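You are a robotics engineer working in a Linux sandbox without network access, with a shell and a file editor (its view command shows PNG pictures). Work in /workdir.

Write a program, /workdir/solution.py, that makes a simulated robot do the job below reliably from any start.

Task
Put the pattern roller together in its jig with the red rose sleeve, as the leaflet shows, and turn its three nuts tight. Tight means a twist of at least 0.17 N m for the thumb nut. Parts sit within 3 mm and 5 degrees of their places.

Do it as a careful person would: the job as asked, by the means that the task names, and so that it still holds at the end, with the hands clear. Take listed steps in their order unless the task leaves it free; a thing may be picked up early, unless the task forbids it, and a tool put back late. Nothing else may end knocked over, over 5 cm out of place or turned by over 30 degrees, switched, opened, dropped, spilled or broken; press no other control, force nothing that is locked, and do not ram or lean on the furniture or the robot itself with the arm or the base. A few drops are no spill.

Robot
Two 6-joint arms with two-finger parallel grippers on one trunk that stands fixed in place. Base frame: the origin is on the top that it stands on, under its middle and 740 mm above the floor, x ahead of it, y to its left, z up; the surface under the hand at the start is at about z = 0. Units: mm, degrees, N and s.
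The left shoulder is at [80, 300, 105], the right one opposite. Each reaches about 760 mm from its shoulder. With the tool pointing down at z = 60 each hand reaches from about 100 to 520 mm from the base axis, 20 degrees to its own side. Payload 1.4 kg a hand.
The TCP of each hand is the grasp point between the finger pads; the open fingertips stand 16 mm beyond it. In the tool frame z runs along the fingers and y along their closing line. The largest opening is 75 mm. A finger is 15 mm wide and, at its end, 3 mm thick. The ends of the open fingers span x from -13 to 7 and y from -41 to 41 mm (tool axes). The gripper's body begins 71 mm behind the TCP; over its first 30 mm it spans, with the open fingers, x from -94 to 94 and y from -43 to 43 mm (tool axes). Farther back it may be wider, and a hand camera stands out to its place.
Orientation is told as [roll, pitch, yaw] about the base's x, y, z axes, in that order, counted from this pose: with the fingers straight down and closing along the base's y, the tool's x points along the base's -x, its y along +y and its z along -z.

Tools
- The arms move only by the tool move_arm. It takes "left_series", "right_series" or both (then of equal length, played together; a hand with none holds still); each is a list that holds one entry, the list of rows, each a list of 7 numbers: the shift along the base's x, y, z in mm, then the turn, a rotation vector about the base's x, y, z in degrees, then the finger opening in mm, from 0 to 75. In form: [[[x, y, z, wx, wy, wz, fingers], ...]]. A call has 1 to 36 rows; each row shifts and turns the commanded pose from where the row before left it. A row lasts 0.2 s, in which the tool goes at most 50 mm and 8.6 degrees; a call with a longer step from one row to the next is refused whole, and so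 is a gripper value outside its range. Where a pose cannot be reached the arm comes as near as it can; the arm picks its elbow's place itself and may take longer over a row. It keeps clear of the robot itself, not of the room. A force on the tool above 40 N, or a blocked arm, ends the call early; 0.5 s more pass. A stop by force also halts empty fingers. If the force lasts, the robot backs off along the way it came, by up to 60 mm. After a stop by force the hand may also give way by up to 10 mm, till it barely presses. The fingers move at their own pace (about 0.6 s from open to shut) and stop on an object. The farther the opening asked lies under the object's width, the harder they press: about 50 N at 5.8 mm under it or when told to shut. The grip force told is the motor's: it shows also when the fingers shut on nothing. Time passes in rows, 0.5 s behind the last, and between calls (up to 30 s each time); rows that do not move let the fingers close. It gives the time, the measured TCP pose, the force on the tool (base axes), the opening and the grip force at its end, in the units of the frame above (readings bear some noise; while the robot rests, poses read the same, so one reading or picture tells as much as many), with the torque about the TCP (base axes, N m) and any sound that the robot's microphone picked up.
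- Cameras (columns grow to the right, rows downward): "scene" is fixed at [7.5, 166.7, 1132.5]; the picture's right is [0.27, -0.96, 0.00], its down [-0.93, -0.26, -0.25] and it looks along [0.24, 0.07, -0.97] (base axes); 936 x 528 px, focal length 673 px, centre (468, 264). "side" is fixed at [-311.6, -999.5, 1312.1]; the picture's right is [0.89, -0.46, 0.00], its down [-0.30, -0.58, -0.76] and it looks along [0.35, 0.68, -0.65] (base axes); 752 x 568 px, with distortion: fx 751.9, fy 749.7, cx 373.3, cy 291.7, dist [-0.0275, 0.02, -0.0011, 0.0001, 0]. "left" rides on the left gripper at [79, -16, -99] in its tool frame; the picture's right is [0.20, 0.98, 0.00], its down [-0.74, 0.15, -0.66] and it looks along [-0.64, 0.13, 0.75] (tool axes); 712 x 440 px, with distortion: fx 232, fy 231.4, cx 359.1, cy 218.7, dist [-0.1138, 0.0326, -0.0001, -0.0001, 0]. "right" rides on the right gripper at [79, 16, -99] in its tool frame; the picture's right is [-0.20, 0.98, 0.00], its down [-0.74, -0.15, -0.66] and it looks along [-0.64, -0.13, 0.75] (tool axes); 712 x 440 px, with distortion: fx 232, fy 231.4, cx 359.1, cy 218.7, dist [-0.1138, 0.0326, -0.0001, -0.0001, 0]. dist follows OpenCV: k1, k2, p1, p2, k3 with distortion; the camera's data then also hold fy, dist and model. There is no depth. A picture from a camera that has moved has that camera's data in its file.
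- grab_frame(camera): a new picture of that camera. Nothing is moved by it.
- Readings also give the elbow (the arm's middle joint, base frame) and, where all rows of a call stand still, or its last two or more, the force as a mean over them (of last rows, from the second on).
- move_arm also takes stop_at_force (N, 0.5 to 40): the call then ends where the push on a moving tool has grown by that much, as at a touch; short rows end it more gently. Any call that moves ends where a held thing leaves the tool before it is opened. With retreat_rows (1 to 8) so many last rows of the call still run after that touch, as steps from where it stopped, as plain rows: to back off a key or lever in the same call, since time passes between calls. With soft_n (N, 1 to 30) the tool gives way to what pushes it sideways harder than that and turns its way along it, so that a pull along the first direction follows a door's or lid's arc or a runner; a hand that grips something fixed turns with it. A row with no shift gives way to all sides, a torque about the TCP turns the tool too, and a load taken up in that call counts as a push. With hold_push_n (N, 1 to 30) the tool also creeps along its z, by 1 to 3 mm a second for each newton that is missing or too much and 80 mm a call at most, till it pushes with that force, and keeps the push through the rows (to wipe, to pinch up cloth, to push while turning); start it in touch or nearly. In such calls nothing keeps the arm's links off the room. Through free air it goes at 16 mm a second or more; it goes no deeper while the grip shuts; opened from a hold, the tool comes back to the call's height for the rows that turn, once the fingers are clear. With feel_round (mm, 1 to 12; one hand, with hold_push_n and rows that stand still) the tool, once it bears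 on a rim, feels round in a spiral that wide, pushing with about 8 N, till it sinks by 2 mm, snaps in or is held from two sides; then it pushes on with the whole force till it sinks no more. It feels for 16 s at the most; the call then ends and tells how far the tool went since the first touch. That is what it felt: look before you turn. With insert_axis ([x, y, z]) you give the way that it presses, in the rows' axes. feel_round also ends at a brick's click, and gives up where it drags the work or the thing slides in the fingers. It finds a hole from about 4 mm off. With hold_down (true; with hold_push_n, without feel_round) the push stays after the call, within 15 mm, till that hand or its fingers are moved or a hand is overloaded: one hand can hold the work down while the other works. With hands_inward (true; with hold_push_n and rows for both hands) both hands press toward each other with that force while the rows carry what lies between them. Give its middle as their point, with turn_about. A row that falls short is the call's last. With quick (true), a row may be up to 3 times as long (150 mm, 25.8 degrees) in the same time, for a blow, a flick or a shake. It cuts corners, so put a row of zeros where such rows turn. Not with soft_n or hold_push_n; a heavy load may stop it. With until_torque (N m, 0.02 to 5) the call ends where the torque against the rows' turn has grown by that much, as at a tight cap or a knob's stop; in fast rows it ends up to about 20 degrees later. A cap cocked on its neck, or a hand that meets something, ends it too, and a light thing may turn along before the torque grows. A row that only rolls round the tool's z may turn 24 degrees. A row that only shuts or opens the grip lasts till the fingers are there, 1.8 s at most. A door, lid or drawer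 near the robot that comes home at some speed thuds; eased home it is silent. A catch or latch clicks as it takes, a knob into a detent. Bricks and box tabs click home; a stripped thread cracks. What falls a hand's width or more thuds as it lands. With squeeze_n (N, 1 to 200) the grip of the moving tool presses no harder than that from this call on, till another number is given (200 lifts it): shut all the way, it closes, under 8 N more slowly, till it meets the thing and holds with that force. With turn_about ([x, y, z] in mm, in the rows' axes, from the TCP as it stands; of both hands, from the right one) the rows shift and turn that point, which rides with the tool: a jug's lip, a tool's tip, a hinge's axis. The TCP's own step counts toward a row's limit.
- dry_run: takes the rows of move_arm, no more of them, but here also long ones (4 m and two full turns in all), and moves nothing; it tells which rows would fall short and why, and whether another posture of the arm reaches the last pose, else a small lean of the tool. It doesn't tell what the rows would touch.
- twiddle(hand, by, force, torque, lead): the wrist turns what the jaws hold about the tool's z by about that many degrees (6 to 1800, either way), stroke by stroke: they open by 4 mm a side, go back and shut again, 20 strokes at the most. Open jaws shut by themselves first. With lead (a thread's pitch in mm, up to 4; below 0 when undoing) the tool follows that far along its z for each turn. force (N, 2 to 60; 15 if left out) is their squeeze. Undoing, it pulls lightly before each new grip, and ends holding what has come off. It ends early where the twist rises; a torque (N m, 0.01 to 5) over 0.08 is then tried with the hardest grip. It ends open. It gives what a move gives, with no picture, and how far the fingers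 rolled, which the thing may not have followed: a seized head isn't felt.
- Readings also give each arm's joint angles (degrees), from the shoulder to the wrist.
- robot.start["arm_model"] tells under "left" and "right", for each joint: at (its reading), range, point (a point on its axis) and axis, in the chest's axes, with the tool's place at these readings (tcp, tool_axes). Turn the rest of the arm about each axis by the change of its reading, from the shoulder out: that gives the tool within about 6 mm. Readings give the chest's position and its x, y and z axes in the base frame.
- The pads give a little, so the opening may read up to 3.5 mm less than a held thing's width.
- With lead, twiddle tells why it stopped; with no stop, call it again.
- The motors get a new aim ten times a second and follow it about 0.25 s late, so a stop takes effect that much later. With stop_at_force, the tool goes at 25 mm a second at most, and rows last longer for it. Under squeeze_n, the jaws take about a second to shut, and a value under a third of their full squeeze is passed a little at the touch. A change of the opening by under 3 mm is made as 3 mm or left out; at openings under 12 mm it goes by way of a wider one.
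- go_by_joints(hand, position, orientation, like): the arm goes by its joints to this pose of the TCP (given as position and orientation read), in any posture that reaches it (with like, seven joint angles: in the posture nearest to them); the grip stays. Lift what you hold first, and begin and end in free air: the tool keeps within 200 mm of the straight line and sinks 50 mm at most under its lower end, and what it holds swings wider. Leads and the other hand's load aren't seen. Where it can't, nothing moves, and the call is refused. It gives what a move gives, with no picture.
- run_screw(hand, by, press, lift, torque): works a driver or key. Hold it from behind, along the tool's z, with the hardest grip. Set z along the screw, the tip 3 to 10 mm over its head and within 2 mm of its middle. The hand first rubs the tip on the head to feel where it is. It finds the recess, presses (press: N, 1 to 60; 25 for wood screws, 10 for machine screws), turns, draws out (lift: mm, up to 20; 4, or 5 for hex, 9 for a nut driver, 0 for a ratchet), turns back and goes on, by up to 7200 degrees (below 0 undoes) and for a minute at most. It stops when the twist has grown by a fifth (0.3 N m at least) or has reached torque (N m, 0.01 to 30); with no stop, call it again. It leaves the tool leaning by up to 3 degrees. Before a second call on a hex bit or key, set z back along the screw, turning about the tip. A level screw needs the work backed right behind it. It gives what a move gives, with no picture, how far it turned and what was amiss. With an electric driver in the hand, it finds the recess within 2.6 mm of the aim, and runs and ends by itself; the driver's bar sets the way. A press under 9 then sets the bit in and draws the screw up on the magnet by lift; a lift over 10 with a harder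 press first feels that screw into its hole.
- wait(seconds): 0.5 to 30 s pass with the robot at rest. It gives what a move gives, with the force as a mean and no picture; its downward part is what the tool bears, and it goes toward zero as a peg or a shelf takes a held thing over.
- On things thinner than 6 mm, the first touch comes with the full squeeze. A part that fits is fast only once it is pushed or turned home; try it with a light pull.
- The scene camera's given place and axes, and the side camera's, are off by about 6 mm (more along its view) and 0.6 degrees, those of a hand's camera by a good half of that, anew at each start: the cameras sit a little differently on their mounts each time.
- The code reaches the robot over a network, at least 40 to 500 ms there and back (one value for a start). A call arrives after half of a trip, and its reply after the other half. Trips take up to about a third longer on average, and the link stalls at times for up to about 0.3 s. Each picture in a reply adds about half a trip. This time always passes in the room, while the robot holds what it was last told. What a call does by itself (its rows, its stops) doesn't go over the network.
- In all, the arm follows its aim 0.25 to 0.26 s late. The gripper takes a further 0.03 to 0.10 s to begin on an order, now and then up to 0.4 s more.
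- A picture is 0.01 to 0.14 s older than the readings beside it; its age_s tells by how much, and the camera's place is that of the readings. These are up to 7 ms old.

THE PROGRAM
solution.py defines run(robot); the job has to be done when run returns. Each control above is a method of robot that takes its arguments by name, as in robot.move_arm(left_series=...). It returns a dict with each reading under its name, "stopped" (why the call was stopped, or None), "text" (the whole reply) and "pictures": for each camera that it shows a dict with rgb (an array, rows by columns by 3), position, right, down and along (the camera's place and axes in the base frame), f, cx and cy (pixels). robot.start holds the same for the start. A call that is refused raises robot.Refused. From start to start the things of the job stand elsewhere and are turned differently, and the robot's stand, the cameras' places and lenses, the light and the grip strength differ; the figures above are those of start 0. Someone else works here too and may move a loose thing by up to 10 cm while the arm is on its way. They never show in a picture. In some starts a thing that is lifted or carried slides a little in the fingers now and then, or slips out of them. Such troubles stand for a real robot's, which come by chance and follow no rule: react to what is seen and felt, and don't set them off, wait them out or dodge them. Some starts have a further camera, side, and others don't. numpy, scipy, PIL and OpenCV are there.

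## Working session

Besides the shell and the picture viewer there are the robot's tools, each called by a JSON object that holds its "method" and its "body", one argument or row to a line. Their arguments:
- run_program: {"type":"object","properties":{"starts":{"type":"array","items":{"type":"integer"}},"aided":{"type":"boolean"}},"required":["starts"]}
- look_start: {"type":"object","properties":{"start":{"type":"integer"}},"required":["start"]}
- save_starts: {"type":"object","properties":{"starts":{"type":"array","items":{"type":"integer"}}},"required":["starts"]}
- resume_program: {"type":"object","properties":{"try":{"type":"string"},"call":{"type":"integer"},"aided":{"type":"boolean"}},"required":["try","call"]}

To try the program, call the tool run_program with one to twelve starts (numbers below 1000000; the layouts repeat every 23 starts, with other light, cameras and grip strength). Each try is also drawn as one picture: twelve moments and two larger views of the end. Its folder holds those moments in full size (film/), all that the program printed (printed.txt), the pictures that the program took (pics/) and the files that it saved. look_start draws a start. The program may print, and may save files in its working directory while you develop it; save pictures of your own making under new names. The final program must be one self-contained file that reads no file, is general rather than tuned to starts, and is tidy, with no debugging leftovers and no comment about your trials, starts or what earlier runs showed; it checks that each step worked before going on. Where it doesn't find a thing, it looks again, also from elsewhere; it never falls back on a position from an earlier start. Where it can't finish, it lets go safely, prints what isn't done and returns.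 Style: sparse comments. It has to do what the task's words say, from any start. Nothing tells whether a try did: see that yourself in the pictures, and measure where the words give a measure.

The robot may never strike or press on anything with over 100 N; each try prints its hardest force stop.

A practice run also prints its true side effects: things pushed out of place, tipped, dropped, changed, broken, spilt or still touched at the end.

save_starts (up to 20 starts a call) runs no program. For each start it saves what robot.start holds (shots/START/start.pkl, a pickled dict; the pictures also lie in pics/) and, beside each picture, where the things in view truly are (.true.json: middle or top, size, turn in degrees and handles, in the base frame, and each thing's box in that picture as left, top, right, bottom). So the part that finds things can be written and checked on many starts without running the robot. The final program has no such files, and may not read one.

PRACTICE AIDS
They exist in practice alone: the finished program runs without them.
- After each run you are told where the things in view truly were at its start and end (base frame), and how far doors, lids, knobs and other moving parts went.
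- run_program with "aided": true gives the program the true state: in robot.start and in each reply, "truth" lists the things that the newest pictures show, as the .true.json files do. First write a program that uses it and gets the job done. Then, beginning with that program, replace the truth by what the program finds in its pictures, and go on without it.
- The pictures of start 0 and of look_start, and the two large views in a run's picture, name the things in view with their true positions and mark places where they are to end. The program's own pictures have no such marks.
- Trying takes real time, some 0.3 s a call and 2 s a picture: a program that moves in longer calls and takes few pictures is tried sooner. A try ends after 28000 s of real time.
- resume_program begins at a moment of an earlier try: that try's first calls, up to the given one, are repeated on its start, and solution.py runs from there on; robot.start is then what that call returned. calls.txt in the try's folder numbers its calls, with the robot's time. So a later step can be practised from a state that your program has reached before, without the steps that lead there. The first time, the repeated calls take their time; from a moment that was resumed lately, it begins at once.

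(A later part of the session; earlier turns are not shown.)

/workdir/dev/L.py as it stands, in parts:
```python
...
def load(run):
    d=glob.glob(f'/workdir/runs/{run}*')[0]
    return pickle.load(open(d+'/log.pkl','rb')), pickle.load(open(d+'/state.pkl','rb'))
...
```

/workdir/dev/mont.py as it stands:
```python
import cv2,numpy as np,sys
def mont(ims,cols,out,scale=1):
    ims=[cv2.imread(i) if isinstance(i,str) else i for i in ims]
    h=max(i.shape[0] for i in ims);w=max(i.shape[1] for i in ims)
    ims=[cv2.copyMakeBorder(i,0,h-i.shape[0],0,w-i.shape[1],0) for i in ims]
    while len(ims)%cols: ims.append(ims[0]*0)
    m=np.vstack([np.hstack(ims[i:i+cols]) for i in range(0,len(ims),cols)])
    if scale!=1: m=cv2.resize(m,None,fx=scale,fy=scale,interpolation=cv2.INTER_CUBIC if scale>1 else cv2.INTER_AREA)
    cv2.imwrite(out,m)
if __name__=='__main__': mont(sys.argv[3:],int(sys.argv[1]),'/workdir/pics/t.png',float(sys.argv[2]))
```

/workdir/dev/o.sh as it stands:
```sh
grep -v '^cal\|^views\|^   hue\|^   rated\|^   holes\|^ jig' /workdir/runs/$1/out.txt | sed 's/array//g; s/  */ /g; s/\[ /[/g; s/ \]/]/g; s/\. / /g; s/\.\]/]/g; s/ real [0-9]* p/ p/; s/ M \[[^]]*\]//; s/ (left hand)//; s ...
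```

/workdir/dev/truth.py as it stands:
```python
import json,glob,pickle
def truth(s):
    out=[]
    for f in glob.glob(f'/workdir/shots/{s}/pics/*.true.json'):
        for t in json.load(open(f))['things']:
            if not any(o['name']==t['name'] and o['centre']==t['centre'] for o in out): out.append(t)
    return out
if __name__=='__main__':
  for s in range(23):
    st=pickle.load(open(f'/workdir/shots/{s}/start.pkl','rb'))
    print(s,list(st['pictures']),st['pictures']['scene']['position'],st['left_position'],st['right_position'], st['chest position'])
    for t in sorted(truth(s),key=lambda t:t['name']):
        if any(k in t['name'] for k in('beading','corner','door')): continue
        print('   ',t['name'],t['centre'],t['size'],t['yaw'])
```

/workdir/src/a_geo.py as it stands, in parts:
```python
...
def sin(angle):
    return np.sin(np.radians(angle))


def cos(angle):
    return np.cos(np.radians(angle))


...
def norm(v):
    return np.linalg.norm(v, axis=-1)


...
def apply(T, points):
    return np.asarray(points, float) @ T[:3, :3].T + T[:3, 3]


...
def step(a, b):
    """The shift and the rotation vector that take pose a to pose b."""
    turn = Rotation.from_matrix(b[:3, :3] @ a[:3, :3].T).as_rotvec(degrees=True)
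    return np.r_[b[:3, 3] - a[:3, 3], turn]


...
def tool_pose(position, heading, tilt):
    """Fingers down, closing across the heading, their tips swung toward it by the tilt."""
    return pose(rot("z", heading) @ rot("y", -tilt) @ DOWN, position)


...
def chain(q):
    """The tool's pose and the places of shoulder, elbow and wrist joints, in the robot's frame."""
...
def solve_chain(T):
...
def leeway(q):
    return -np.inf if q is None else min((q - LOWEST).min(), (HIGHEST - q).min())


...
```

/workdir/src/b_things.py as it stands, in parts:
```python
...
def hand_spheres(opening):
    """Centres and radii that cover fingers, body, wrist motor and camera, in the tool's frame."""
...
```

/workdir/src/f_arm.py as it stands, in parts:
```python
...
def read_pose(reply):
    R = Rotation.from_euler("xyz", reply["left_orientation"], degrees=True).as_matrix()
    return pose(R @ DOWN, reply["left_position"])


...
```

```bash
cd /workdir; cat dev/lay.py dev/p2.py; python3 dev/lay.py | cut -c1-220
```

```text
exec(open('/workdir/dev/L.py').read())
def layout(n):
    T=truth(n); jig=np.array([t for t in T if t['name']=='roller frame'][0]['centre'][:2]+[0.])
    things=[]
    for t in T:
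        if t['name'] in KINDS:
            k=KINDS[t['name']]; c=np.array(t['centre'])-jig
            if k is PLATE: P=pose(rot('z',t['yaw']+90),[c[0],c[1],14])
            elif t['tilt']>45: P=pose(rot('z',t['yaw']),[c[0],c[1],0])@resting(k,90)
            else: P=shift(c[0],c[1])
            things.append(Thing(k,P))
    if not any(t.kind is SPARE for t in things): things.append(Thing(SPARE,shift(70,270)))
    return jig,things
if __name__=='__main__':
  for n in range(23):
    jig,things=layout(n); sh=SHOULDER-jig
    print(n,jig[:2].astype(int),' '.join(f"{t.kind.name.split()[1][:2] if t.kind is not SPARE else 'SP'}({t.middle[0]:.0f},{t.middle[1]:.0f}|{norm((t.middle-sh)[:2]):.0f})"+('L' if t.lying else '') for t in sorted(things,key=lambda t:t.kind.name)))
exec(open('/workdir/dev/lay.py').read().split("if __name__")[0])
for _f in sorted(glob.glob('/workdir/src/[g-h]_*.py')): exec(compile(open(_f).read(), _f, 'exec'))
import time
from fake import Fake
say=lambda *a:0
def job(n):
    jig,things=layout(n); j=Job(Fake(n)); j.model.given_frame=shift(*-jig); j.model.set(j.model.x); j.things=things
    p=[t for t in things if t.kind is PLATE][0]; j.clutter=[solid(p.pose @ shift(y=y), (30, 6), -REST_HEIGHT, 0) for y in (45, -45)]
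    return j
def tiltof(g,kind): return round(bearing([-g.pose[2,2], g.pose[0,2] if kind is not PLATE else abs(g.pose[1,2])]))
def chainplan(j,kind,seat,things):
    out=[]
    for _ in range(3):
        (c,ch),t=min(((j.plan(t,seat),t) for t in things),key=lambda p:p[0][0])
        if ch is None: out.append('!!!'); break
        g,w,path=ch; r=j.space(w).along(path); out.append(f"t{tiltof(g,kind)}h{g.pose[2,3]:.0f}"+('n' if w-kind.width<16 else '')+f":{r:.0f}")
        if g.park is None:
            c,p=j.best(j.space(kind.width+7,t),ways_to_seat(kind,g.pose,seat,10),6); out[-1]+=f"/{j.space(kind.width+7,t).along(p):.0f}"; break
        c,p=j.best(j.space(kind.width+7,t),j.ways_to_park(t,g.pose,g.park),10,.5); t.pose=p[0]@inverse(g.pose); things=[t]; out[-1]+=f"P{t.middle[:2].round().astype(int)}"
    return t,' '.join(out)
if __name__=='__main__':
  for n in (map(int,sys.argv[1:]) if len(sys.argv)>1 else range(23)):
    j=job(n); out=[]; t0=time.time()
    for kind,seat,_ in STEPS:
        if kind is not NUT:
            def take(t,g,w,path): out.append(f"[early t{tiltof(g,NUT)} {j.space(w).along(path):.0f}]"); j.held=t; j.hold=inverse(g.pose)
            def park(tip): j.held.pose=j.best(j.space(31),j.ways_to_park(j.held,inverse(j.hold),tip),10,.5)[1][0]@j.hold; j.held=None
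            j.take,j.park=take,park; j.free_nuts(None)
        t,o=chainplan(j,kind,seat,[t for t in j.things if t.kind is kind and not t.mounted]); out.append(o)
        t.pose,t.mounted=seat,True
    for t in j.things:
        if t.kind is NUT:
            w=Winder(j.arm,j.space(44,t),shift(*t.pose[:2,3],PLATE_TOP)); out.append(f'{w.first-w.last}~{lean(w.swing):.0f}')
    print(n,' | '.join(out),round(time.time()-t0),flush=True)
0 [325 350] ro(-78,282|381) SP(70,270|463) sl(-193,256|314) pl(99,-151|378) nu(-84,-181|223) nu(-133,-131|155) nu(-96,-65|170) co(116,104|411) ha(63,-1|332)
1 [325 350] ro(116,81|403) SP(70,270|463) sl(-90,89|223) pl(116,-83|382) nu(-82,-107|192) nu(-205,-197|159) nu(-75,-208|247) co(105,189|440) ha(-110,7|165)
2 [325 400] ro(100,127|430) SP(70,270|499) sl(-102,130|282) pl(97,-141|364) nu(-215,-31|85) nu(-100,-128|167) nu(123,41|413) co(22,183|403) ha(-106,-270|233)L
3 [325 400] ro(-226,277|379) SP(70,270|499) sl(-82,-36|194) pl(99,-145|367) nu(-175,-120|92) nu(-18,-260|294) nu(-5,-198|278) co(-232,64|167) ha(-47,129|316)
4 [325 400] ro(-177,183|296) SP(70,270|499) sl(-8,168|371) pl(86,-182|360) nu(-29,-133|238) nu(-122,-173|161) nu(124,10|404) co(-84,-27|195) ha(-130,-100|135)
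5 [325 400] ro(-226,98|202) SP(70,270|499) sl(-176,358|467) pl(95,-182|369) nu(-7,-209|280) nu(142,-15|416) nu(96,-37|366) co(81,44|375) ha(-279,-232|133)
6 [325 200] ro(75,105|340) SP(70,270|376) sl(-140,147|134) pl(120,-29|406) nu(106,-235|500) nu(-164,-141|261) nu(-75,-141|307) co(-76,29|202) ha(-80,-260|405)
7 [275 450] ro(-75,-17|193) SP(70,270|508) sl(-139,287|444) pl(90,-178|306) nu(128,9|378) nu(-190,33|185) nu(-136,-164|80) co(-161,121|276) ha(-51,-223|180)
8 [325 350] ro(-20,160|323) SP(70,270|463) sl(-126,265|344) pl(96,-124|369) nu(-165,87|170) nu(-68,62|227) nu(-2,-174|291) co(-72,-81|195) ha(-109,-183|205)
9 [325 200] ro(-33,225|264) SP(70,270|376) sl(120,67|386) pl(114,-79|419) nu(-78,-172|330) nu(60,-215|453) nu(36,-154|394) co(-102,2|190) ha(-170,-54|181)
10 [325 200] ro(-173,321|239) SP(70,270|376) sl(-79,153|193) pl(110,-126|438) nu(-92,-220|364) nu(-68,-64|256) nu(-100,-13|200) co(-153,-128|254) ha(-101,73|166)
11 [325 200] ro(89,183|364) SP(70,270|376) sl(-23,261|291) pl(103,-17|386) nu(-66,-185|348) nu(-172,-45|172) nu(52,-143|399) co(-44,148|226) ha(-93,-38|221)
12 [325 400] ro(-197,74|187) SP(70,270|499) sl(-50,311|464) pl(123,-155|392) nu(-101,-223|205) nu(-43,-191|240) nu(67,116|396) co(-114,105|255) ha(-105,-93|160)
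13 [325 200] ro(-8,183|270) SP(70,270|376) sl(-86,86|180) pl(118,-152|458) nu(-157,149|119) nu(-173,-59|184) nu(-76,-25|227) co(-44,290|291) ha(63,8|341)
14 [325 400] ro(105,159|452) SP(70,270|499) sl(-142,330|447) pl(78,-184|353) nu(70,33|360) nu(-96,-32|182) nu(89,-58|356) co(-8,186|385) ha(-157,-208|153)
15 [325 350] ro(84,61|366) SP(70,270|463) sl(-58,339|441) pl(111,-184|399) nu(-91,-92|179) nu(-30,-242|303) nu(66,-37|331) co(59,138|375) ha(-86,105|237)
16 [325 450] ro(-131,-74|154) SP(70,270|537) sl(83,169|472) pl(126,-142|391) nu(-40,-162|225) nu(-53,-232|227) nu(-62,-101|209) co(-74,100|315) ha(110,24|413)
17 [325 400] ro(104,164|454) SP(70,270|499) sl(-46,171|348) pl(128,-118|393) nu(94,12|376) nu(2,-176|278) nu(63,-63|330) co(-79,39|232) ha(-86,-141|184)
18 [325 400] ro(-23,242|419) SP(70,270|499) sl(-26,145|342) pl(105,-164|375) nu(-225,-262|167) nu(-42,-234|260) nu(91,47|385) co(-140,-164|140) ha(-100,74|240)
19 [325 400] ro(-96,41|220) SP(70,270|499) sl(-190,113|226) pl(98,-112|363) nu(-161,-73|107) nu(-41,-135|227) nu(-43,-261|274) co(96,74|401) ha(-102,-141|168)
20 [325 200] ro(114,109|379) SP(70,270|376) sl(35,164|307) pl(129,-120|451) nu(-70,-52|247) nu(-146,-97|230) nu(-23,-209|392) co(-152,21|138) ha(-90,49|182)
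21 [325 200] ro(102,44|371) SP(70,270|376) sl(-158,88|108) pl(100,-106|419) nu(-30,-156|348) nu(-205,-99|208) nu(-100,-127|281) co(89,171|361) ha(-171,-182|297)
22 [325 400] ro(-103,197|338) SP(70,270|499) sl(-146,21|170) pl(118,-62|385) nu(-71,49|245) nu(-56,-262|264) nu(-63,-81|203) co(-33,231|404) ha(-128,-92|137)
```

```bash
cd /workdir; cat > /tmp/a.py <<'E'
exec(open('/workdir/dev/L.py').read())
def show(run,a,b):
    L,_=load(run)
    for o in L:
        if a<=o['n']<=b:
            t=[l for l in o['text'].split('\n') if not l.startswith(('left joints','left_','right_','chest','time'))]
            if o['call']=='move_arm':
                rows=np.array(o['kw']['left_series'][0]); 
                print(o['n'],o['call'],len(rows),rows[:,:6].sum(0).round(1),o['left_position'],o['left_joint angles'],'|'.join(t)[:400])
            else: print(o['n'],o['call'],'|'.join(t)[:600])
show('019_start45',794,804)
print()
show('019_start25',3965,3974)
E
python3 /tmp/a.py
```

```text
794 move_arm 7 [-115.8  -23.1    8.5    2.   -15.3  -30.2] [272.9, 110.6, 234.1] [21.1, -6.4, 0.0, 92.4, 79.1, 67.6, 64.6] 
795 grab_frame taken
796 dry_run every row is in reach
797 dry_run left hand would fall short: row 9 (row 9: the arm would meet the robot's body; short by 16.0 mm and 2.0 degrees; no clear posture reaches the last pose from here; it does with the tool turned by [-12.0, -6.0, -6.0] degrees about the base axes)
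798 move_arm 2 [0. 0. 0. 0. 0. 0.] [273.1, 110.8, 234.0] [21.0, -6.4, 0.0, 92.4, 79.1, 67.6, 64.6] 
799 move_arm 19 [ -20.1  204.2 -177.9   34.   -42.8  -18.9] [259.9, 305.9, 74.1] [0.9, -37.9, 0.0, 144.5, 41.4, 95.6, 9.3] left hand out of reach, approached as far as the arm can: row 18 (row 18: the arm would meet the robot's body; short by 22.0 mm and 4.0 degrees)
800 move_arm 2 [ -6.9   9.1 -18.    1.9  -2.2   2.9] [259.6, 306.9, 72.7] [0.7, -38.0, 0.0, 144.8, 41.3, 95.6, 9.2] left hand out of reach, approached as far as the arm can: row 1 (row 1: the arm would meet the robot's body; short by 8.0 mm and 2.0 degrees)
801 move_arm 2 [ -6.6   8.1 -16.6   1.8  -2.2   2.7] [259.5, 306.9, 72.7] [0.7, -38.0, 0.0, 144.8, 41.3, 95.6, 9.2] left hand out of reach, approached as far as the arm can: row 1 (row 1: the arm would meet the robot's body; short by 10.0 mm and 2.0 degrees)
802 move_arm 2 [ -6.5   8.1 -16.6   1.8  -2.2   2.7] [259.5, 306.9, 72.7] [0.7, -38.0, 0.0, 144.8, 41.3, 95.6, 9.2] left hand out of reach, approached as far as the arm can: row 1 (row 1: the arm would meet the robot's body; short by 10.0 mm and 2.0 degrees)
803 move_arm 2 [ -6.5   8.1 -16.6   1.8  -2.2   2.7] [259.5, 306.9, 72.6] [0.7, -38.0, 0.0, 144.8, 41.3, 95.6, 9.2] left hand out of reach, approached as far as the arm can: row 1 (row 1: the arm would meet the robot's body; short by 9.0 mm and 2.0 degrees)
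804 move_arm 2 [0. 0. 0. 0. 0. 0.] [259.0, 306.7, 71.6] [1.1, -38.3, 0.0, 145.2, 41.0, 96.0, 9.3] 

3965 dry_run left hand would fall short: row 8, 9 (row 8: the arm would meet the robot's body; short by 12.0 mm and 3.0 degrees; no clear posture reaches the last pose from here)
3966 dry_run left hand would fall short: row 8, 9 (row 8: the arm would meet the robot's body; short by 17.0 mm and 7.0 degrees; no clear posture reaches the last pose from here; it does with the tool turned by [-11.0, 5.0, 9.0] degrees about the base axes)
3967 dry_run left hand would fall short: row 8, 9 (row 8: the arm would meet the robot's body; short by 16.0 mm and 4.0 degrees; no clear posture reaches the last pose from here)
3968 move_arm 2 [0. 0. 0. 0. 0. 0.] [327.7, 412.1, 182.3] [-30.3, 8.3, 0.0, 82.5, 86.2, 88.4, 49.6] 
3969 move_arm 21 [-209.4  -37.6 -121.5  -26.    31.   -28.4] [125.9, 382.9, 63.0] [-50.9, 10.2, 0.0, 125.2, 80.3, 90.4, -0.2] left hand out of reach, approached as far as the arm can: row 20 (row 20: the arm would meet the robot's body; short by 11.0 mm and 2.0 degrees)
3970 move_arm 1 [-7.6 -8.4 -2.2 -1.9  2.1 -0.4] [125.8, 382.9, 63.0] [-50.9, 10.2, 0.0, 125.2, 80.3, 90.4, -0.2] left hand out of reach, approached as far as the arm can: row 1 (row 1: the arm would meet the robot's body; short by 12.0 mm and 3.0 degrees)
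3971 move_arm 1 [-7.5 -8.4 -2.2 -1.9  2.1 -0.4] [125.8, 382.9, 63.0] [-50.9, 10.2, 0.0, 125.2, 80.3, 90.4, -0.2] left hand out of reach, approached as far as the arm can: row 1 (row 1: the arm would meet the robot's body; short by 11.0 mm and 3.0 degrees)
3972 move_arm 1 [-7.5 -8.4 -2.2 -1.9  2.1 -0.4] [125.8, 382.9, 63.0] [-50.9, 10.2, 0.0, 125.2, 80.3, 90.4, -0.2] left hand out of reach, approached as far as the arm can: row 1 (row 1: the arm would meet the robot's body; short by 11.0 mm and 3.0 degrees)
3973 move_arm 1 [-7.5 -8.4 -2.2 -1.9  2.1 -0.4] [125.8, 382.9, 63.0] [-50.9, 10.2, 0.0, 125.2, 80.3, 90.4, -0.2] left hand out of reach, approached as far as the arm can: row 1 (row 1: the arm would meet the robot's body; short by 12.0 mm and 3.0 degrees)
3974 move_arm 2 [0. 0. 0. 0. 0. 0.] [125.0, 383.3, 63.1] [-51.0, 10.5, 0.0, 125.0, 80.4, 90.5, -0.2] 
```

```bash
cd /workdir; nproc; cp solution.py dev/sol_019.py; cat > dev/x_dry.py <<'E'
import pickle, time, re
def run(robot):
    t0 = time.time()
    seed = int(abs(robot.start['left_position'][0] * 1000 + robot.start['left_position'][1] * 77 + robot.start['left_wrist_force'][0] * 1e4))
    rng = np.random.default_rng(seed); here = read_pose(robot.start); q0 = solve_chain(here); out = []
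    for k in range(1500):
        if time.time() - t0 > 150: break
        az = rng.uniform(-45, 85); z = rng.choice([rng.uniform(8, 70), rng.uniform(8, 200)]); tilt = rng.uniform(-62, 62); head = rng.uniform(-1, 1) * rng.choice([50, 125]); w = float(rng.choice([30, 40, 68]))
        P = [tool_pose([60 + r * cos(az), 300 + r * sin(az), z], az + head, tilt) for r in np.arange(290, 30, -8)]
        Q = [solve_chain(T) for T in P]
        ok = [i for i, q in enumerate(Q) if leeway(q) > 1]
        if len(ok) < 6: continue
        ok = list(takewhile(lambda i: leeway(Q[i]) > 1, range(ok[0], len(Q))))[-30:]
        if len(ok) < 6: continue
        qs = list(np.linspace(q0, Q[ok[0]], 6)[1:-1]) + [Q[i] for i in ok]
        poses = [here] + [chain(q)[0] for q in qs]
        rows = [[*map(float, step(a, b)), w] for a, b in zip(poses, poses[1:])]
        try: text = robot.dry_run(left_series=[rows])['text']
        except robot.Refused as e: text = 'REF ' + str(e)
        out.append((np.array(qs), w, text))
    pickle.dump(out, open('dry.pkl', 'wb')); print(len(out))
E
cat src/a_geo.py src/f_arm.py dev/x_dry.py > solution.py; python3 - <<'E'
exec(open('/workdir/solution.py').read())
import pickle
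class R:
    start=pickle.load(open('/workdir/shots/0/start.pkl','rb')); Refused=Exception
    def dry_run(s,**k): return {'text':'x'}
import os; os.chdir('/tmp'); run(R())
E
```

```text
2
1268
```

```bash
cd /workdir; for r in 019_start38 019_start28 019_start27 019_start45 019_start25; do echo == $r; sh dev/o.sh $r 200 | grep -B3 -A3 'held thing\|left the tool\|was blocked\|w 0\.' | cut -c1-200 | head -60; done
```

```text
== 019_start38
 hold 102 [84 84] [-0.6 0.8 -1 0.2 0.1 -0.1] mid [60 140.8 51] 0.2 w 29.8 T[59 139 50] 2 0
 hold 102 [84 79] [0.4 -0.1 -0.2 0.1 0.2 -0] mid [57.3 140.9 104.6] 0.4 w 29.8 T[57 138 103] 2 0
 present [-23.7 1.1 79.9 80.8 86.4 -7.2] 8.3 # 84
 stop # 85 t 129.7 p [1.2 64.9 245.4] F [1.4, 0.8, 1.1] w 0.0 41.5 row 12: the held thing left the tool; the commanded 
TROUBLE the arm was stopped on its way # 85 t 129.7 T[0 67 67] 26 0
survey 8 co[0 67 67]/0 sl[-58 338 48]/0 sl[70 270 48]/0 ro[82 60 50]/0 ha[-86 106 51]/0 pl[111 -183 18]/0 nu[-29 -241 7]/0 nu[-91 -90 7]/0 nu[-219 222 7]/0
MARK 105 10 t 165.8 real 147 cpu 12
--
 hold 39 [100 65] [-0.3 1 -0.7 -0.1 -0.8 -0] mid [-221.6 224 8.2] 0.8 w 22.3 T[-221 222 7] 122 1
 hold 34 [89 89] [-0.3 0.2 0.1 -0.1 -0.4 -0] mid [-219.3 224.5 44.5] 1.3 w 22.3 T[-219 224 44] 122 1
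 present [-30.8 12.1 83.5 87 88.3 55.4] 7.5 # 291
 stop # 292 t 394.5 p [-154.7 201.4 147] F [0.0, 0.6, 0.1] w 0.0 40.3 row 6: the held thing left the tool; the commanded p
TROUBLE the arm was stopped on its way # 292 t 394.5 T[-91 -92 7] -36 0
survey 8 co[0 67 67]/0 sl[0 67 68]/0 ro[0 16 67]/0 ha[0 -67 68]/0 pl[0 0 123]/0 sl[70 270 48]/0 nu[-127 269 7]/0 nu[-29 -241 7]/0 nu[-91 -91 7]/0
take thumb nut [-126.8 268.6 -0.1] grip [0 0 19] 0 None 40 [-65.6 30.6 90.3 60.9 89.7 0.6] # 315 t 428.4
 stop # 317 t 434.8 p [-133 265.9 96.1] F [-0.6, -1.2, -0.2] w 40.0 0.1 row 18: the arm was blocked; the commanded pose is n
TROUBLE the arm was stopped on its way # 317 t 434.8 T[-91 -92 7] -36 0
survey 8 co[0 67 67]/0 sl[0 67 68]/0 ro[0 16 67]/0 ha[0 -67 68]/0 pl[0 0 123]/0 sl[70 268 48]/0 nu[-126 268 7]/0 nu[-29 -241 7]/0 nu[-91 -91 7]/0
take thumb nut [-29 -240.8 0.1] grip [0 0 19] 0 None 40 [37.7 21.7 103.9 56.5 88.5 -1.2] # 339 t 462.2
--
 placed 80 82 0.98 [-0.9 -0.1 0.4 0 0 -0] T[0 66 140] 137 0 # 376 t 505.3
MARK 376 5 t 505.3 real 496 cpu 22
take thumb nut [-125.6 267.6 -0.2] grip [0 0 19] 0 None 40 [-65.4 30.5 90.5 60.8 89.7 0.8] # 379 t 505.3
 stop # 381 t 511.1 p [-126.9 266.6 65.4] F [-0.9, -0.1, -0.2] w 40.1 0.0 row 18: the arm was blocked; the commanded pose is n
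TROUBLE the arm was stopped on its way # 381 t 511.1 T[0 66 140] 137 0
survey 8 co[0 67 67]/0 sl[0 67 68]/0 ro[0 16 67]/0 ha[0 -67 68]/0 pl[0 0 123]/0 nu[0 67 140]/0 sl[70 268 48]/0 nu[-125 268 7]/0 nu[-91 -91 7]/0
take thumb nut [-125.1 267.8 -0.1] grip [0 0 19] 0 None 40 [-63.7 30.3 90.8 60.7 89.7 -12.5] # 402 t 546.4
== 019_start28
 hold 34 [91 91] [-0.2 1.3 -0.8 -0.1 -1.1 -0] mid [96.5 -35.5 8.4] 1.0 w 22.3 T[95 -37 7] 30 0
 hold 37 [100 100] [-0.3 0.3 0.4 -0.1 -0.5 -0] mid [96.8 -35.2 44.4] 1.6 w 22.3 T[96 -36 43] 30 0
 present [-25.1 14.6 79.6 86 87.8 0.8] 7.5 # 374
 stop # 375 t 437.9 p [84.5 -41.8 181.5] F [1.1, 0.4, -0.9] w 0.0 44.6 row 7: the held thing left the tool; the commanded p
TROUBLE the arm was stopped on its way # 375 t 437.9 T[-1 67 140] 145 0
survey 12 co[0 67 67]/0 sl[0 67 68]/0 ro[0 16 67]/0 ha[0 -67 68]/0 pl[0 0 123]/0 nu[0 67 140]/0 sl[72 268 48]/0 nu[143 -16 7]/0
take thumb nut [142.6 -16.4 -0.1] grip [0 0 19] 0 None 40 [-18.7 36.5 80.4 61.9 87.8 72.3] # 402 t 484.9
== 019_start27
== 019_start45
== 019_start25
```

{"method": "run_program", "body": {
  "starts": [0,1,6],
  "aided": true
}}

```text
start 0: the program ran to its end; ended at 91 s after 466 calls; force stops 0; side effects: none; picture: runs/020_start0/film.png
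truly, at the start (base frame, mm): wooden core middle [441.0, 454.0, 50.0], turned -51.0 degrees; rose sleeve middle [132.0, 606.0, 48.0], turned 119.0 degrees; foam roller middle [247.0, 632.0, 50.0], turned 160.0 degrees; wooden handle middle [388.0, 349.0, 51.0], turned -28.0 degrees; side plate middle [424.0, 199.0, 18.0], turned -62.0 degrees; thumb nut middle [241.0, 169.0, 7.0], turned -121.0 degrees; thumb nut middle [192.0, 219.0, 7.0], turned -20.0 degrees; thumb nut middle [229.0, 285.0, 7.0], turned -64.0 degrees; roller frame middle [325.0, 350.0, 74.0], turned -90.0 degrees; plate rest middle [424.0, 199.0, 7.0], turned -62.0 degrees; roller leaflet middle [600.0, 333.0, 133.0], turned -92.0 degrees; door leaflet middle [614.0, -340.0, 133.0], turned -90.0 degrees; long beading strip middle [345.0, -118.0, 8.0], turned 0.0 degrees; long beading strip middle [345.0, -70.0, 8.0], turned 2.0 degrees; corner rose middle [385.0, 50.0, 10.0], turned -87.0 degrees; corner rose middle [450.0, 50.0, 10.0], turned -92.0 degrees
truly, at the end (base frame, mm): wooden core middle [441.0, 454.0, 50.0], turned -51.0 degrees; rose sleeve middle [132.0, 606.0, 48.0], turned 119.0 degrees; foam roller middle [247.0, 632.0, 50.0], turned 160.0 degrees; wooden handle middle [388.0, 349.0, 51.0], turned -28.0 degrees; side plate middle [424.0, 199.0, 18.0], turned -62.0 degrees; thumb nut middle [241.0, 169.0, 7.0], turned -121.0 degrees; thumb nut middle [192.0, 219.0, 7.0], turned -20.0 degrees; thumb nut middle [229.0, 285.0, 7.0], turned -64.0 degrees; roller frame middle [325.0, 350.0, 74.0], turned -90.0 degrees; plate rest middle [424.0, 199.0, 7.0], turned -62.0 degrees; roller leaflet middle [600.0, 333.0, 133.0], turned -92.0 degrees; door leaflet middle [614.0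, -340.0, 133.0], turned -90.0 degrees; long beading strip middle [345.0, -118.0, 8.0], turned 0.0 degrees; long beading strip middle [345.0, -70.0, 8.0], turned 2.0 degrees; corner rose middle [385.0, 50.0, 10.0], turned -87.0 degrees; corner rose middle [450.0, 50.0, 10.0], turned -92.0 degrees
466

start 1: the program ran to its end; ended at 75 s after 514 calls; force stops 0; side effects: none; picture: runs/020_start1/film.png
truly, at the start (base frame, mm): wooden core middle [430.0, 539.0, 50.0], turned -105.0 degrees; rose sleeve middle [235.0, 439.0, 48.0], turned -138.0 degrees; foam roller middle [441.0, 431.0, 50.0], turned -50.0 degrees; wooden handle middle [215.0, 357.0, 51.0], turned -174.0 degrees; side plate middle [441.0, 267.0, 18.0], turned -107.0 degrees; thumb nut middle [243.0, 243.0, 7.0], turned 33.0 degrees; thumb nut middle [120.0, 153.0, 7.0], turned -113.0 degrees; thumb nut middle [250.0, 142.0, 7.0], turned 99.0 degrees; door leaflet middle [614.0, -340.0, 133.0], turned -90.0 degrees; long beading strip middle [345.0, -118.0, 8.0], turned 0.0 degrees; long beading strip middle [345.0, -70.0, 8.0], turned 2.0 degrees; ribbed sleeve middle [395.0, 620.0, 48.0], turned 0.0 degrees; roller frame middle [325.0, 350.0, 74.0], turned -90.0 degrees; corner rose middle [385.0, -12.0, 10.0], turned -94.0 degrees; corner rose middle [450.0, -12.0, 10.0], turned -85.0 degrees; short beading strip middle [275.0, -10.0, 8.0], turned -88.0 degrees
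truly, at the end (base frame, mm): wooden core middle [430.0, 539.0, 50.0], turned -105.0 degrees; rose sleeve middle [235.0, 439.0, 48.0], turned -138.0 degrees; foam roller middle [441.0, 431.0, 50.0], turned -50.0 degrees; wooden handle middle [215.0, 357.0, 51.0], turned -174.0 degrees; side plate middle [441.0, 267.0, 18.0], turned -107.0 degrees; thumb nut middle [243.0, 243.0, 7.0], turned 33.0 degrees; thumb nut middle [120.0, 153.0, 7.0], turned -113.0 degrees; thumb nut middle [250.0, 142.0, 7.0], turned 99.0 degrees; door leaflet middle [614.0, -340.0, 133.0], turned -90.0 degrees; long beading strip middle [345.0, -118.0, 8.0], turned 0.0 degrees; long beading strip middle [345.0, -70.0, 8.0], turned 2.0 degrees; ribbed sleeve middle [395.0, 620.0, 48.0], turned 0.0 degrees; roller frame middle [325.0, 350.0, 74.0], turned -90.0 degrees; corner rose middle [385.0, -12.0, 10.0], turned -94.0 degrees; corner rose middle [450.0, -12.0, 10.0], turned -85.0 degrees; short beading strip middle [275.0, -10.0, 8.0], turned -88.0 degrees
514

start 6: the program ran to its end; ended at 45 s after 584 calls; force stops 0; side effects: none; picture: runs/020_start6/film.png
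truly, at the start (base frame, mm): wooden core middle [249.0, 229.0, 50.0], turned -76.0 degrees; rose sleeve middle [185.0, 347.0, 48.0], turned -86.0 degrees; foam roller middle [400.0, 305.0, 50.0], turned 155.0 degrees; wooden handle middle [245.0, -60.0, 51.0], turned -12.0 degrees; side plate middle [445.0, 171.0, 18.0], turned -100.0 degrees; thumb nut middle [431.0, -35.0, 7.0], turned 126.0 degrees; thumb nut middle [161.0, 59.0, 7.0], turned 24.0 degrees; thumb nut middle [250.0, 59.0, 7.0], turned 45.0 degrees; long beading strip middle [345.0, -268.0, 8.0], turned 0.0 degrees; long beading strip middle [345.0, -220.0, 8.0], turned 2.0 degrees; roller frame middle [325.0, 200.0, 74.0], turned -90.0 degrees; corner rose middle [385.0, -162.0, 10.0], turned -94.0 degrees; plate rest middle [445.0, 171.0, 7.0], turned -100.0 degrees; corner rose middle [450.0, -162.0, 10.0], turned -85.0 degrees; ribbed sleeve middle [395.0, 470.0, 48.0], turned 0.0 degrees; short beading strip middle [275.0, -160.0, 8.0], turned -88.0 degrees
truly, at the end (base frame, mm): wooden core middle [249.0, 229.0, 50.0], turned -76.0 degrees; rose sleeve middle [185.0, 347.0, 48.0], turned -86.0 degrees; foam roller middle [400.0, 305.0, 50.0], turned 155.0 degrees; wooden handle middle [245.0, -60.0, 51.0], turned -12.0 degrees; side plate middle [445.0, 171.0, 18.0], turned -100.0 degrees; thumb nut middle [431.0, -35.0, 7.0], turned 126.0 degrees; thumb nut middle [161.0, 59.0, 7.0], turned 24.0 degrees; thumb nut middle [250.0, 59.0, 7.0], turned 45.0 degrees; long beading strip middle [345.0, -268.0, 8.0], turned 0.0 degrees; long beading strip middle [345.0, -220.0, 8.0], turned 2.0 degrees; roller frame middle [325.0, 200.0, 74.0], turned -90.0 degrees; corner rose middle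 [385.0, -162.0, 10.0], turned -94.0 degrees; plate rest middle [445.0, 171.0, 7.0], turned -100.0 degrees; corner rose middle [450.0, -162.0, 10.0], turned -85.0 degrees; ribbed sleeve middle [395.0, 470.0, 48.0], turned 0.0 degrees; short beading strip middle [275.0, -160.0, 8.0], turned -88.0 degrees
584
```

```bash
cd /workdir; cat > dev/dry.py <<'E'
exec(open('/workdir/dev/L.py').read())
import re, collections
D=[x for f in glob.glob('/workdir/runs/020*/dry.pkl') for x in pickle.load(open(f,'rb'))]
S=[]; why=collections.Counter()
for qs,w,text in D:
    if text.startswith('REF'): why['ref']+=1; continue
    m=re.search(r'fall short: row ([\d, ]+) \(row (\d+): ([^;]*); short by ([\d.]+)',text)
    if not m:
        why[text[:40]]+=1; S+=[(q,w,1,0) for q in qs]; continue
    first=int(m.group(2)); why[m.group(3)]+=1
    S+=[(q,w,1,first-1-i) for i,q in enumerate(qs[:first-1])]
    if 'body' in m.group(3) or 'itself' in m.group(3): S.append((qs[first-1],w,0,float(m.group(4))))
if __name__=='__main__':
    print(why,len(S),sum(s[2]==0 for s in S)); 
    for d in D[:12]: print(len(d[0]),d[2][:250])
    print(np.histogram([s[3] for s in S if s[2]==0],[0,2,3,4,5,6,7,8,10,12,15,20,50,500]))
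E
python3 dev/dry.py; sh dev/o.sh 019_start38 260 | grep -A2 'was blocked'; python3 - <<'E'
exec(open('/workdir/dev/L.py').read())
L,_=load('019_start38')
for o in L:
    if o['n'] in (316,317,380,381,403,404):
        print(o['n'],o['call'],o.get('left_position'),o.get('left_joint angles'),o.get('left_elbow'),o.get('stopped'), o['time'])
        if o['call']=='move_arm': print(np.array(o['kw']['left_series'][0])[:,:6].round(0).astype(int).tolist())
E
```

```text
Counter({"the arm would meet the robot's body": 1323, 'every row is in reach': 241}) 33850 1323
34 left hand would fall short: row 24, 25, 26, 27, 28, 29, 30, 31, 32, 33, 34 (row 24: the arm would meet the robot's body; short by 7.0 mm and 0.0 degrees; no clear posture reaches the last pose from here)
34 left hand would fall short: row 18, 19, 20, 21, 22, 23, 24, 25, 26, 27, 28, 29, 30, 31, 32, 33, 34 (row 18: the arm would meet the robot's body; short by 4.0 mm and 0.0 degrees; no clear posture reaches the last pose from here)
34 left hand would fall short: row 21, 22, 23, 24, 25, 26, 27, 28, 29, 30, 31, 32, 33, 34 (row 21: the arm would meet the robot's body; short by 5.0 mm and 0.0 degrees; no clear posture reaches the last pose from here)
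34 left hand would fall short: row 24, 25, 26, 27, 28, 29, 30, 31, 32, 33, 34 (row 24: the arm would meet the robot's body; short by 8.0 mm and 0.0 degrees; no clear posture reaches the last pose from here)
34 left hand would fall short: row 25, 26, 27, 28, 29, 30, 31, 32, 33, 34 (row 25: the arm would meet the robot's body; short by 8.0 mm and 0.0 degrees; no clear posture reaches the last pose from here)
18 left hand would fall short: row 12, 13, 14, 15, 16, 17, 18 (row 12: the arm would meet the robot's body; short by 6.0 mm and 0.0 degrees; no clear posture reaches the last pose from here)
34 left hand would fall short: row 28, 29, 30, 31, 32, 33, 34 (row 28: the arm would meet the robot's body; short by 10.0 mm and 0.0 degrees; no clear posture reaches the last pose from here)
17 left hand would fall short: row 5, 6, 7, 8, 9, 10, 11, 12, 13, 14, 15, 16, 17 (row 5: the arm would meet the robot's body; short by 6.0 mm and 8.0 degrees; no clear posture reaches the last pose from here)
29 left hand would fall short: row 20, 21, 22, 23, 24, 25, 26, 27, 28, 29 (row 20: the arm would meet the robot's body; short by 5.0 mm and 0.0 degrees; no clear posture reaches the last pose from here)
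29 every row is in reach
34 left hand would fall short: row 16, 17, 18, 19, 20, 21, 22, 23, 24, 25, 26, 27, 28, 29, 30, 31, 32, 33, 34 (row 16: the arm would meet the robot's body; short by 10.0 mm and 0.0 degrees; no clear posture reaches the last pose from here)
34 left hand would fall short: row 27, 28, 29, 30, 31, 32, 33, 34 (row 27: the arm would meet the robot's body; short by 10.0 mm and 0.0 degrees; no clear posture reaches the last pose from here)
(array([  0,   0, 108, 180, 139, 167, 159, 366, 197,   3,   0,   4,   0]), array([  0,   2,   3,   4,   5,   6,   7,   8,  10,  12,  15,  20,  50, 500]))
 stop # 317 t 434.8 p [-133 265.9 96.1] F [-0.6, -1.2, -0.2] w 40.0 0.1 row 18: the arm was blocked; the commanded pose is n
TROUBLE the arm was stopped on its way # 317 t 434.8 T[-91 -92 7] -36 0
survey 8 co[0 67 67]/0 sl[0 67 68]/0 ro[0 16 67]/0 ha[0 -67 68]/0 pl[0 0 123]/0 sl[70 268 48]/0 nu[-126 268 7]/0 nu[-29 -241 7]/0 nu[-91 -91 7]/0
--
 stop # 381 t 511.1 p [-126.9 266.6 65.4] F [-0.9, -0.1, -0.2] w 40.1 0.0 row 18: the arm was blocked; the commanded pose is n
TROUBLE the arm was stopped on its way # 381 t 511.1 T[0 66 140] 137 0
survey 8 co[0 67 67]/0 sl[0 67 68]/0 ro[0 16 67]/0 ha[0 -67 68]/0 pl[0 0 123]/0 nu[0 67 140]/0 sl[70 268 48]/0 nu[-125 268 7]/0 nu[-91 -91 7]/0
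316 move_arm [167.8, 618.1, 283.8] [-92.1, -6.3, 0.0, 88.4, 73.1, 60.7, 98.0] [60.0, 291.2, 367.0] None 430.8
[[0, 0, 0, 0, 0, 0], [0, 0, 0, 0, 0, 0]]
317 move_arm [199.1, 610.2, 96.5] [-71.0, 21.7, 0.0, 85.3, 70.4, 84.0, 17.7] [98.0, 411.0, 350.0] stopped in row 18 (left hand): the arm was blocked; the commanded pose is now the measured one 434.8
[[5, 2, -12, 1, 3, -5], [4, 1, -13, 1, 3, -5], [4, 1, -13, 1, 3, -5], [4, 0, -13, 1, 3, -5], [3, 0, -13, 1, 3, -5], [3, 0, -13, 1, 3, -6], [3, -1, -13, 1, 3, -6], [2, -1, -13, 1, 3, -6], [2, -1, -13, 0, 3, -6], [2, -1, -12, 0, 2, -6], [1, -1, -12, 0, 2, -6], [1, -1, -12, 0, 2, -6], [1, -1, -12, 0, 2, -6], [0, -1, -12, 0, 2, -6], [0, -1, -11, 0, 2, -6], [0, 0, -11, 0, 2, -6], [0, 0, -11, 0, 2, -6], [0, 0, -10, 0, 2, -7], [0, 0, -10, -1, 2, -7], [0, 0, 0, 0, 0, 0]]
380 move_arm [330.0, 413.0, 181.1] [-31.9, 7.6, 0.0, 84.0, 86.0, 87.0, 59.3] [106.0, 328.8, 366.9] None 506.8
[[0, 0, 0, 0, 0, 0], [0, 0, 0, 0, 0, 0]]
381 move_arm [203.8, 610.7, 65.5] [-65.6, 26.8, 0.0, 85.0, 68.8, 89.3, 0.3] [118.0, 427.0, 341.0] stopped in row 18 (left hand): the arm was blocked; the commanded pose is now the measured one 511.1
[[-5, 17, -4, 1, 0, -2], [-6, 17, -4, 1, 0, -2], [-7, 17, -4, 1, 0, -2], [-8, 17, -4, 1, 0, -2], [-9, 17, -4, 1, 0, -2], [-10, 17, -4, 1, 0, -2], [-11, 17, -4, 1, 0, -2], [-12, 16, -4, 1, 0, -2], [-13, 16, -4, 1, 0, -2], [-14, 15, -4, 1, 0, -2], [-15, 15, -4, 1, 1, -2], [-16, 14, -4, 1, 1, -2], [0, 0, 0, 0, 0, 0], [1, 2, -18, -3, 1, 0], [1, 1, -19, -3, 1, 0], [1, 0, -19, -3, 1, 0], [0, -1, -19, -3, 1, 0], [0, 0, 0, 0, 0, 0]]
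403 move_arm [335.4, 174.5, 200.3] [46.7, -0.1, 0.0, 96.3, 84.7, 117.7, -108.2] [73.0, 285.9, 369.1] None 548.5
[[0, 0, 0, 0, 0, 0], [0, 0, 0, 0, 0, 0]]
404 move_arm [205.7, 609.9, 77.9] [-63.3, 25.1, 0.0, 84.5, 69.8, 90.1, -12.1] [118.9, 418.2, 344.0] None 556.5
[[7, 17, 0, -2, -1, 7], [6, 17, -1, -2, -1, 7], [5, 17, -1, -2, -1, 7], [4, 17, -1, -2, -1, 7], [2, 17, -1, -2, -1, 7], [1, 17, -1, -2, -1, 7], [0, 17, -1, -2, -1, 7], [0, 17, -1, -2, -1, 7], [-1, 17, -1, -1, -1, 7], [-2, 16, -1, -1, -1, 7], [-3, 16, -1, -1, -1, 7], [-4, 16, -1, -1, -1, 7], [-5, 15, -1, -1, -1, 7], [-5, 15, -1, -1, -1, 7], [-6, 14, -1, -1, -1, 7], [-6, 14, -1, -1, -1, 7], [-7, 14, -1, -1, -1, 7], [-8, 13, -1, -1, -2, 7], [-8, 13, -1, -1, -2, 7], [-8, 12, -1, -1, -2, 7], [-9, 12, -1, -1, -2, 7], [-9, 11, -1, -1, -2, 7], [-10, 11, 0, -1, -2, 7], [-10, 11, 0, -1, -2, 7], [-10, 10, 0, -1, -2, 7], [-11, 10, 0, 0, -2, 7], [-11, 10, 0, 0, -2, 7], [-12, 9, 0, 0, -2, 7], [-12, 9, 0, 0, -2, 7], [-13, 9, 0, 0, -2, 7], [0, 0, 0, 0, 0, 0], [4, 7, -20, -2, 1, 0], [4, 6, -20, -2, 1, 0], [3, 5, -21, -2, 1, 0], [2, 4, -22, -2, 1, 0], [2, 2, -22, -2, 1, 0]]
```

```bash
cd /workdir; ls runs/019_start38/film runs/019_start38/pics | head -40; grep -n '^ *\(31[5-9]\|38[0-2]\|40[3-6]\)' runs/019_start38/calls.txt | cut -c1-200; sh dev/o.sh 019_start38 200 | sed -n '/# 402/,+12p'
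```

```text
runs/019_start38/film:
00_0s.png
01_42s.png
02_84s.png
03_121s.png
04_177s.png
05_263s.png
06_407s.png
07_559s.png
08_733s.png
09_868s.png
10_1024s.png
11_1180s.png

runs/019_start38/pics:
000_left.json
000_left.png
000_right.json
000_right.png
000_scene.json
000_scene.png
000_side.json
000_side.png
004_left.json
004_left.png
007_left.json
007_left.png
009_left.json
009_left.png
012_left.json
012_left.png
015_left.json
015_left.png
017_left.json
017_left.png
020_left.json
020_left.png
022_left.json
022_left.png
025_left.json
315:315 429.6 s dry_run
316:316 430.8 s move_arm
317:317 434.8 s move_arm
318:318 436.0 s move_arm
319:319 438.0 s move_arm
380:380 506.8 s move_arm
381:381 511.1 s move_arm
382:382 512.2 s move_arm
403:403 548.5 s move_arm
404:404 556.5 s move_arm
405:405 557.4 s move_arm
406:406 558.2 s move_arm
take thumb nut [-125.1 267.8 -0.1] grip [0 0 19] 0 None 40 [-63.7 30.3 90.8 60.7 89.7 -12.5] # 402 t 546.4
 check 75 85 0.88 [-1.9 3 0.3 0 0 -0] T[-126 269 7] 119 0
 hold 36 [94 86] [-0.5 1.2 -0.9 -0.1 -1.3 -0] mid [-127.8 271.9 8.3] 1.4 w 22.4 T[-128 270 7] 120 0
 hold 36 [100 100] [-0.3 0.1 0.1 -0.1 -0.6 -0] mid [-128.6 269.3 43.8] 1.2 w 22.4 T[-128 267 42] 120 1
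 present [-21 10.3 85.9 86.9 87.9 45.2] 7.1 # 414
 hold 34 [89 89] [-0.3 -0.1 0.4 -0.1 0.1 -0] mid [0.2 16.3 166] 4.2 w 22.4 T[1 16 167] 135 3
 frame 98 0.77 [-0.2 -0.5 1.4 -0.1 -0.1 -1]
 hold 34 [91 91] [-0.1 0.2 0.2 -0.1 0 -0] mid [-1.1 15.2 150.3] 0.2 w 22.4 T[0 15 151] 135 1
 frame 87 0.84 [-0.3 -0.5 1.4 -0.1 -0.1 -0.4]
 stop # 434 t 583.7 p [0.5 14.4 156.6] F [-0.2, -0.3, -0.4] w 22.4 56.0 row 5: force
 stop # 435 t 585.4 p [0.1 15.9 151.4] F [-0.2, 0.1, 0.6] w 22.4 56.4 row 4: force
 perch [-0.8 17.1 132.9]
 hold 33 [89 89] [-0 0.1 -0.1 -0.1 -0.6 -0] mid [-0.8 16.7 139.8] 1.0 w 22.4 T[0 16 140] 135 0
```

View /workdir/runs/019_start38/film.png

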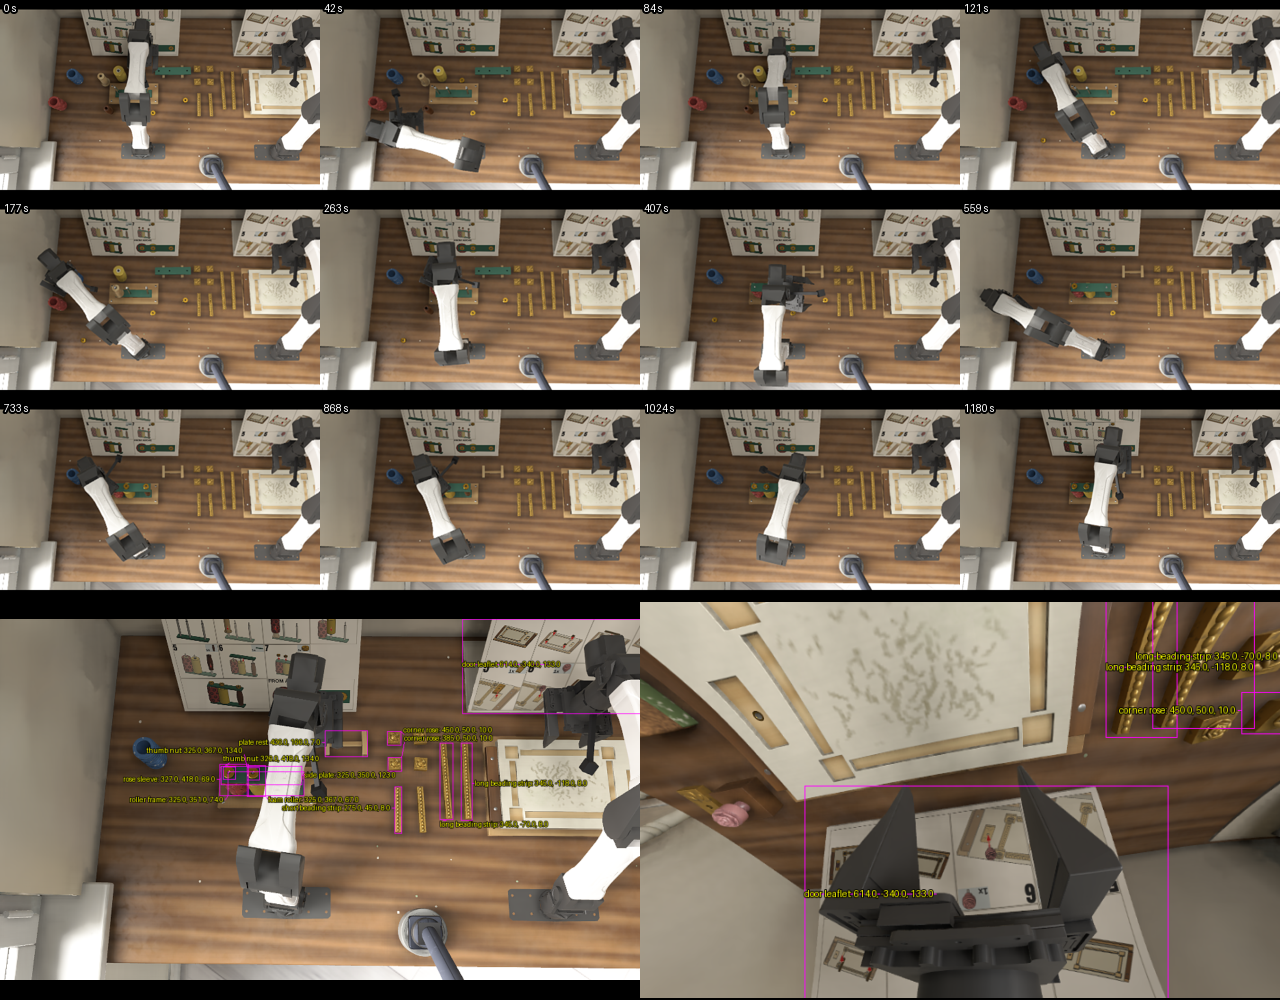

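```bash
cd /workdir; cat > dev/dry2.py <<'E'
exec(open('/workdir/dev/dry.py').read().split("if __name__")[0])
B=[]; G=[]
for qs,w,text in D:
    m=re.search(r'fall short: row ([\d, ]+) \(row (\d+): ([^;]*); short by ([\d.]+) mm and ([\d.]+)',text)
    if not m: G+=[(q,w) for q in qs[4::2]]+[(qs[-1],w)]; continue
    f=int(m.group(2))-1
    if f<6: continue
    s=float(m.group(4))
    if s>12 or float(m.group(5))>1.5: continue
    k=s/8
    q=qs[f]+(qs[f-1]-qs[f])*k if k<=1 else qs[f-1]+(qs[f-2]-qs[f-1])*(k-1)
    B.append((q,w)); G+=[(q,w) for q in qs[4:f-2:3]]
print(len(B),len(G))
pickle.dump((B,G),open('/tmp/bg.pkl','wb'))
rows=[]
for q,w in B:
    T,(sh,el,wr,_)=chain(q); H=hand_spheres(round(w)); P=apply(T,H[:,:3])
    base=np.linspace([60,300,0],[60,300,60],7); up=np.linspace(sh,el,25); fo=np.linspace(el,wr,25)[:15]
    d=[(norm(P[:,None]-x).min(1)-H[:,3]) for x in (base,sh[None],up[3:],fo)]
    rows.append([x.min() for x in d]+[int(np.argmin([x.min() for x in d]))]+list(H[np.min(d,0).argmin()])+[w,q[0],q[4],q[5],T[2,3]])
R=np.array(rows)
for k,name in enumerate(['base','shoulder','upper','fore']):
    s=R[R[:,4]==k]; 
    if len(s): print(name,len(s),np.percentile(s[:,k],[0,5,25,50,75,95,100]))
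cnt=collections.defaultdict(list)
for r in R: cnt[(int(r[4]),)+tuple(r[[5,7,8]].round().astype(int))].append(r[int(r[4])])
for k,v in sorted(cnt.items(),key=lambda kv:-len(kv[1]))[:30]: print(np.array(k),len(v),np.percentile(v,[0,10,50,90,100]))
E
python3 dev/dry2.py
```

```text
1303 9376
base 27 [18.2  31.49 38.95 49.46 55.72 74.62 98.9 ]
shoulder 756 [ 29.76  37.19  44.6   49.83  57.11  84.95 103.24]
upper 498 [24.41 30.9  34.01 41.03 48.14 70.35 89.78]
fore 22 [ 72.69  74.07  80.9   86.17  88.49  95.81 108.46]
[  2  79 -99  19] 477 [24.41 31.7  40.24 57.72 89.78]
[  1  79 -99  19] 192 [37.4  41.99 47.95 56.21 74.82]
[  1   3 -69   6] 192 [34.67 37.99 51.62 79.93 96.75]
[   1   68 -120   17] 91 [ 39.74  45.7   53.69  94.59 103.24]
[   1   45 -130   16] 55 [ 29.76  32.35  41.35  84.81 102.68]
[  1   0 -83  13] 50 [35.5  38.91 43.99 69.45 98.45]
[  1 -19 -69   6] 42 [35.6  37.5  52.95 78.29 93.12]
[  1 -42 -69   6] 25 [35.64 38.79 56.63 84.45 87.88]
[   3  -44 -175   42] 22 [ 72.69  74.22  86.17  91.5  108.46]
[   1  -44 -175   42] 22 [35.85 38.5  57.63 79.83 85.46]
[  2   3 -69   6] 18 [34.78 39.7  49.17 62.62 84.41]
[ 0  7 16  0] 18 [18.2  31.53 47.49 57.63 70.26]
[   1  -44 -145   42] 15 [36.11 36.46 54.45 67.13 82.49]
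[  1 -65 -69   6] 13 [34.49 39.71 54.85 77.1  84.79]
[  1   7 -18   0] 8 [45.26 48.06 51.79 62.15 67.61]
[  1   7 -28   0] 8 [40.91 46.97 51.93 57.38 59.19]
[ 1  7 -8  0] 7 [44.88 45.76 58.13 66.34 67.66]
[ 1  7 16  0] 7 [45.61 47.38 54.54 60.41 62.6 ]
[1 7 9 0] 7 [48.97 49.45 50.89 61.32 64.08]
[  1   7 -37   0] 4 [48.78 51.04 57.72 76.77 84.34]
[  1   7 -48   0] 4 [47.19 47.45 48.86 49.67 49.68]
[   1   20 -125   18] 4 [32.87 32.93 36.7  47.87 51.11]
[  1 -88 -69   6] 3 [41.7  44.23 54.37 71.16 75.35]
[  0 -19 -69   6] 3 [53.33 53.47 54.02 56.74 57.42]
[  0   3 -69   6] 3 [36.18 36.43 37.43 56.55 61.33]
[1 7 1 0] 3 [50.7  51.71 55.76 63.18 65.04]
[  2 -19 -69   6] 2 [45.66 45.99 47.3  48.6  48.93]
[  1 -13  -8   0] 1 [64.98 64.98 64.98 64.98 64.98]
[   0   68 -120   17] 1 [40.47 40.47 40.47 40.47 40.47]
[  1   7 -58   0] 1 [49.14 49.14 49.14 49.14 49.14]
```

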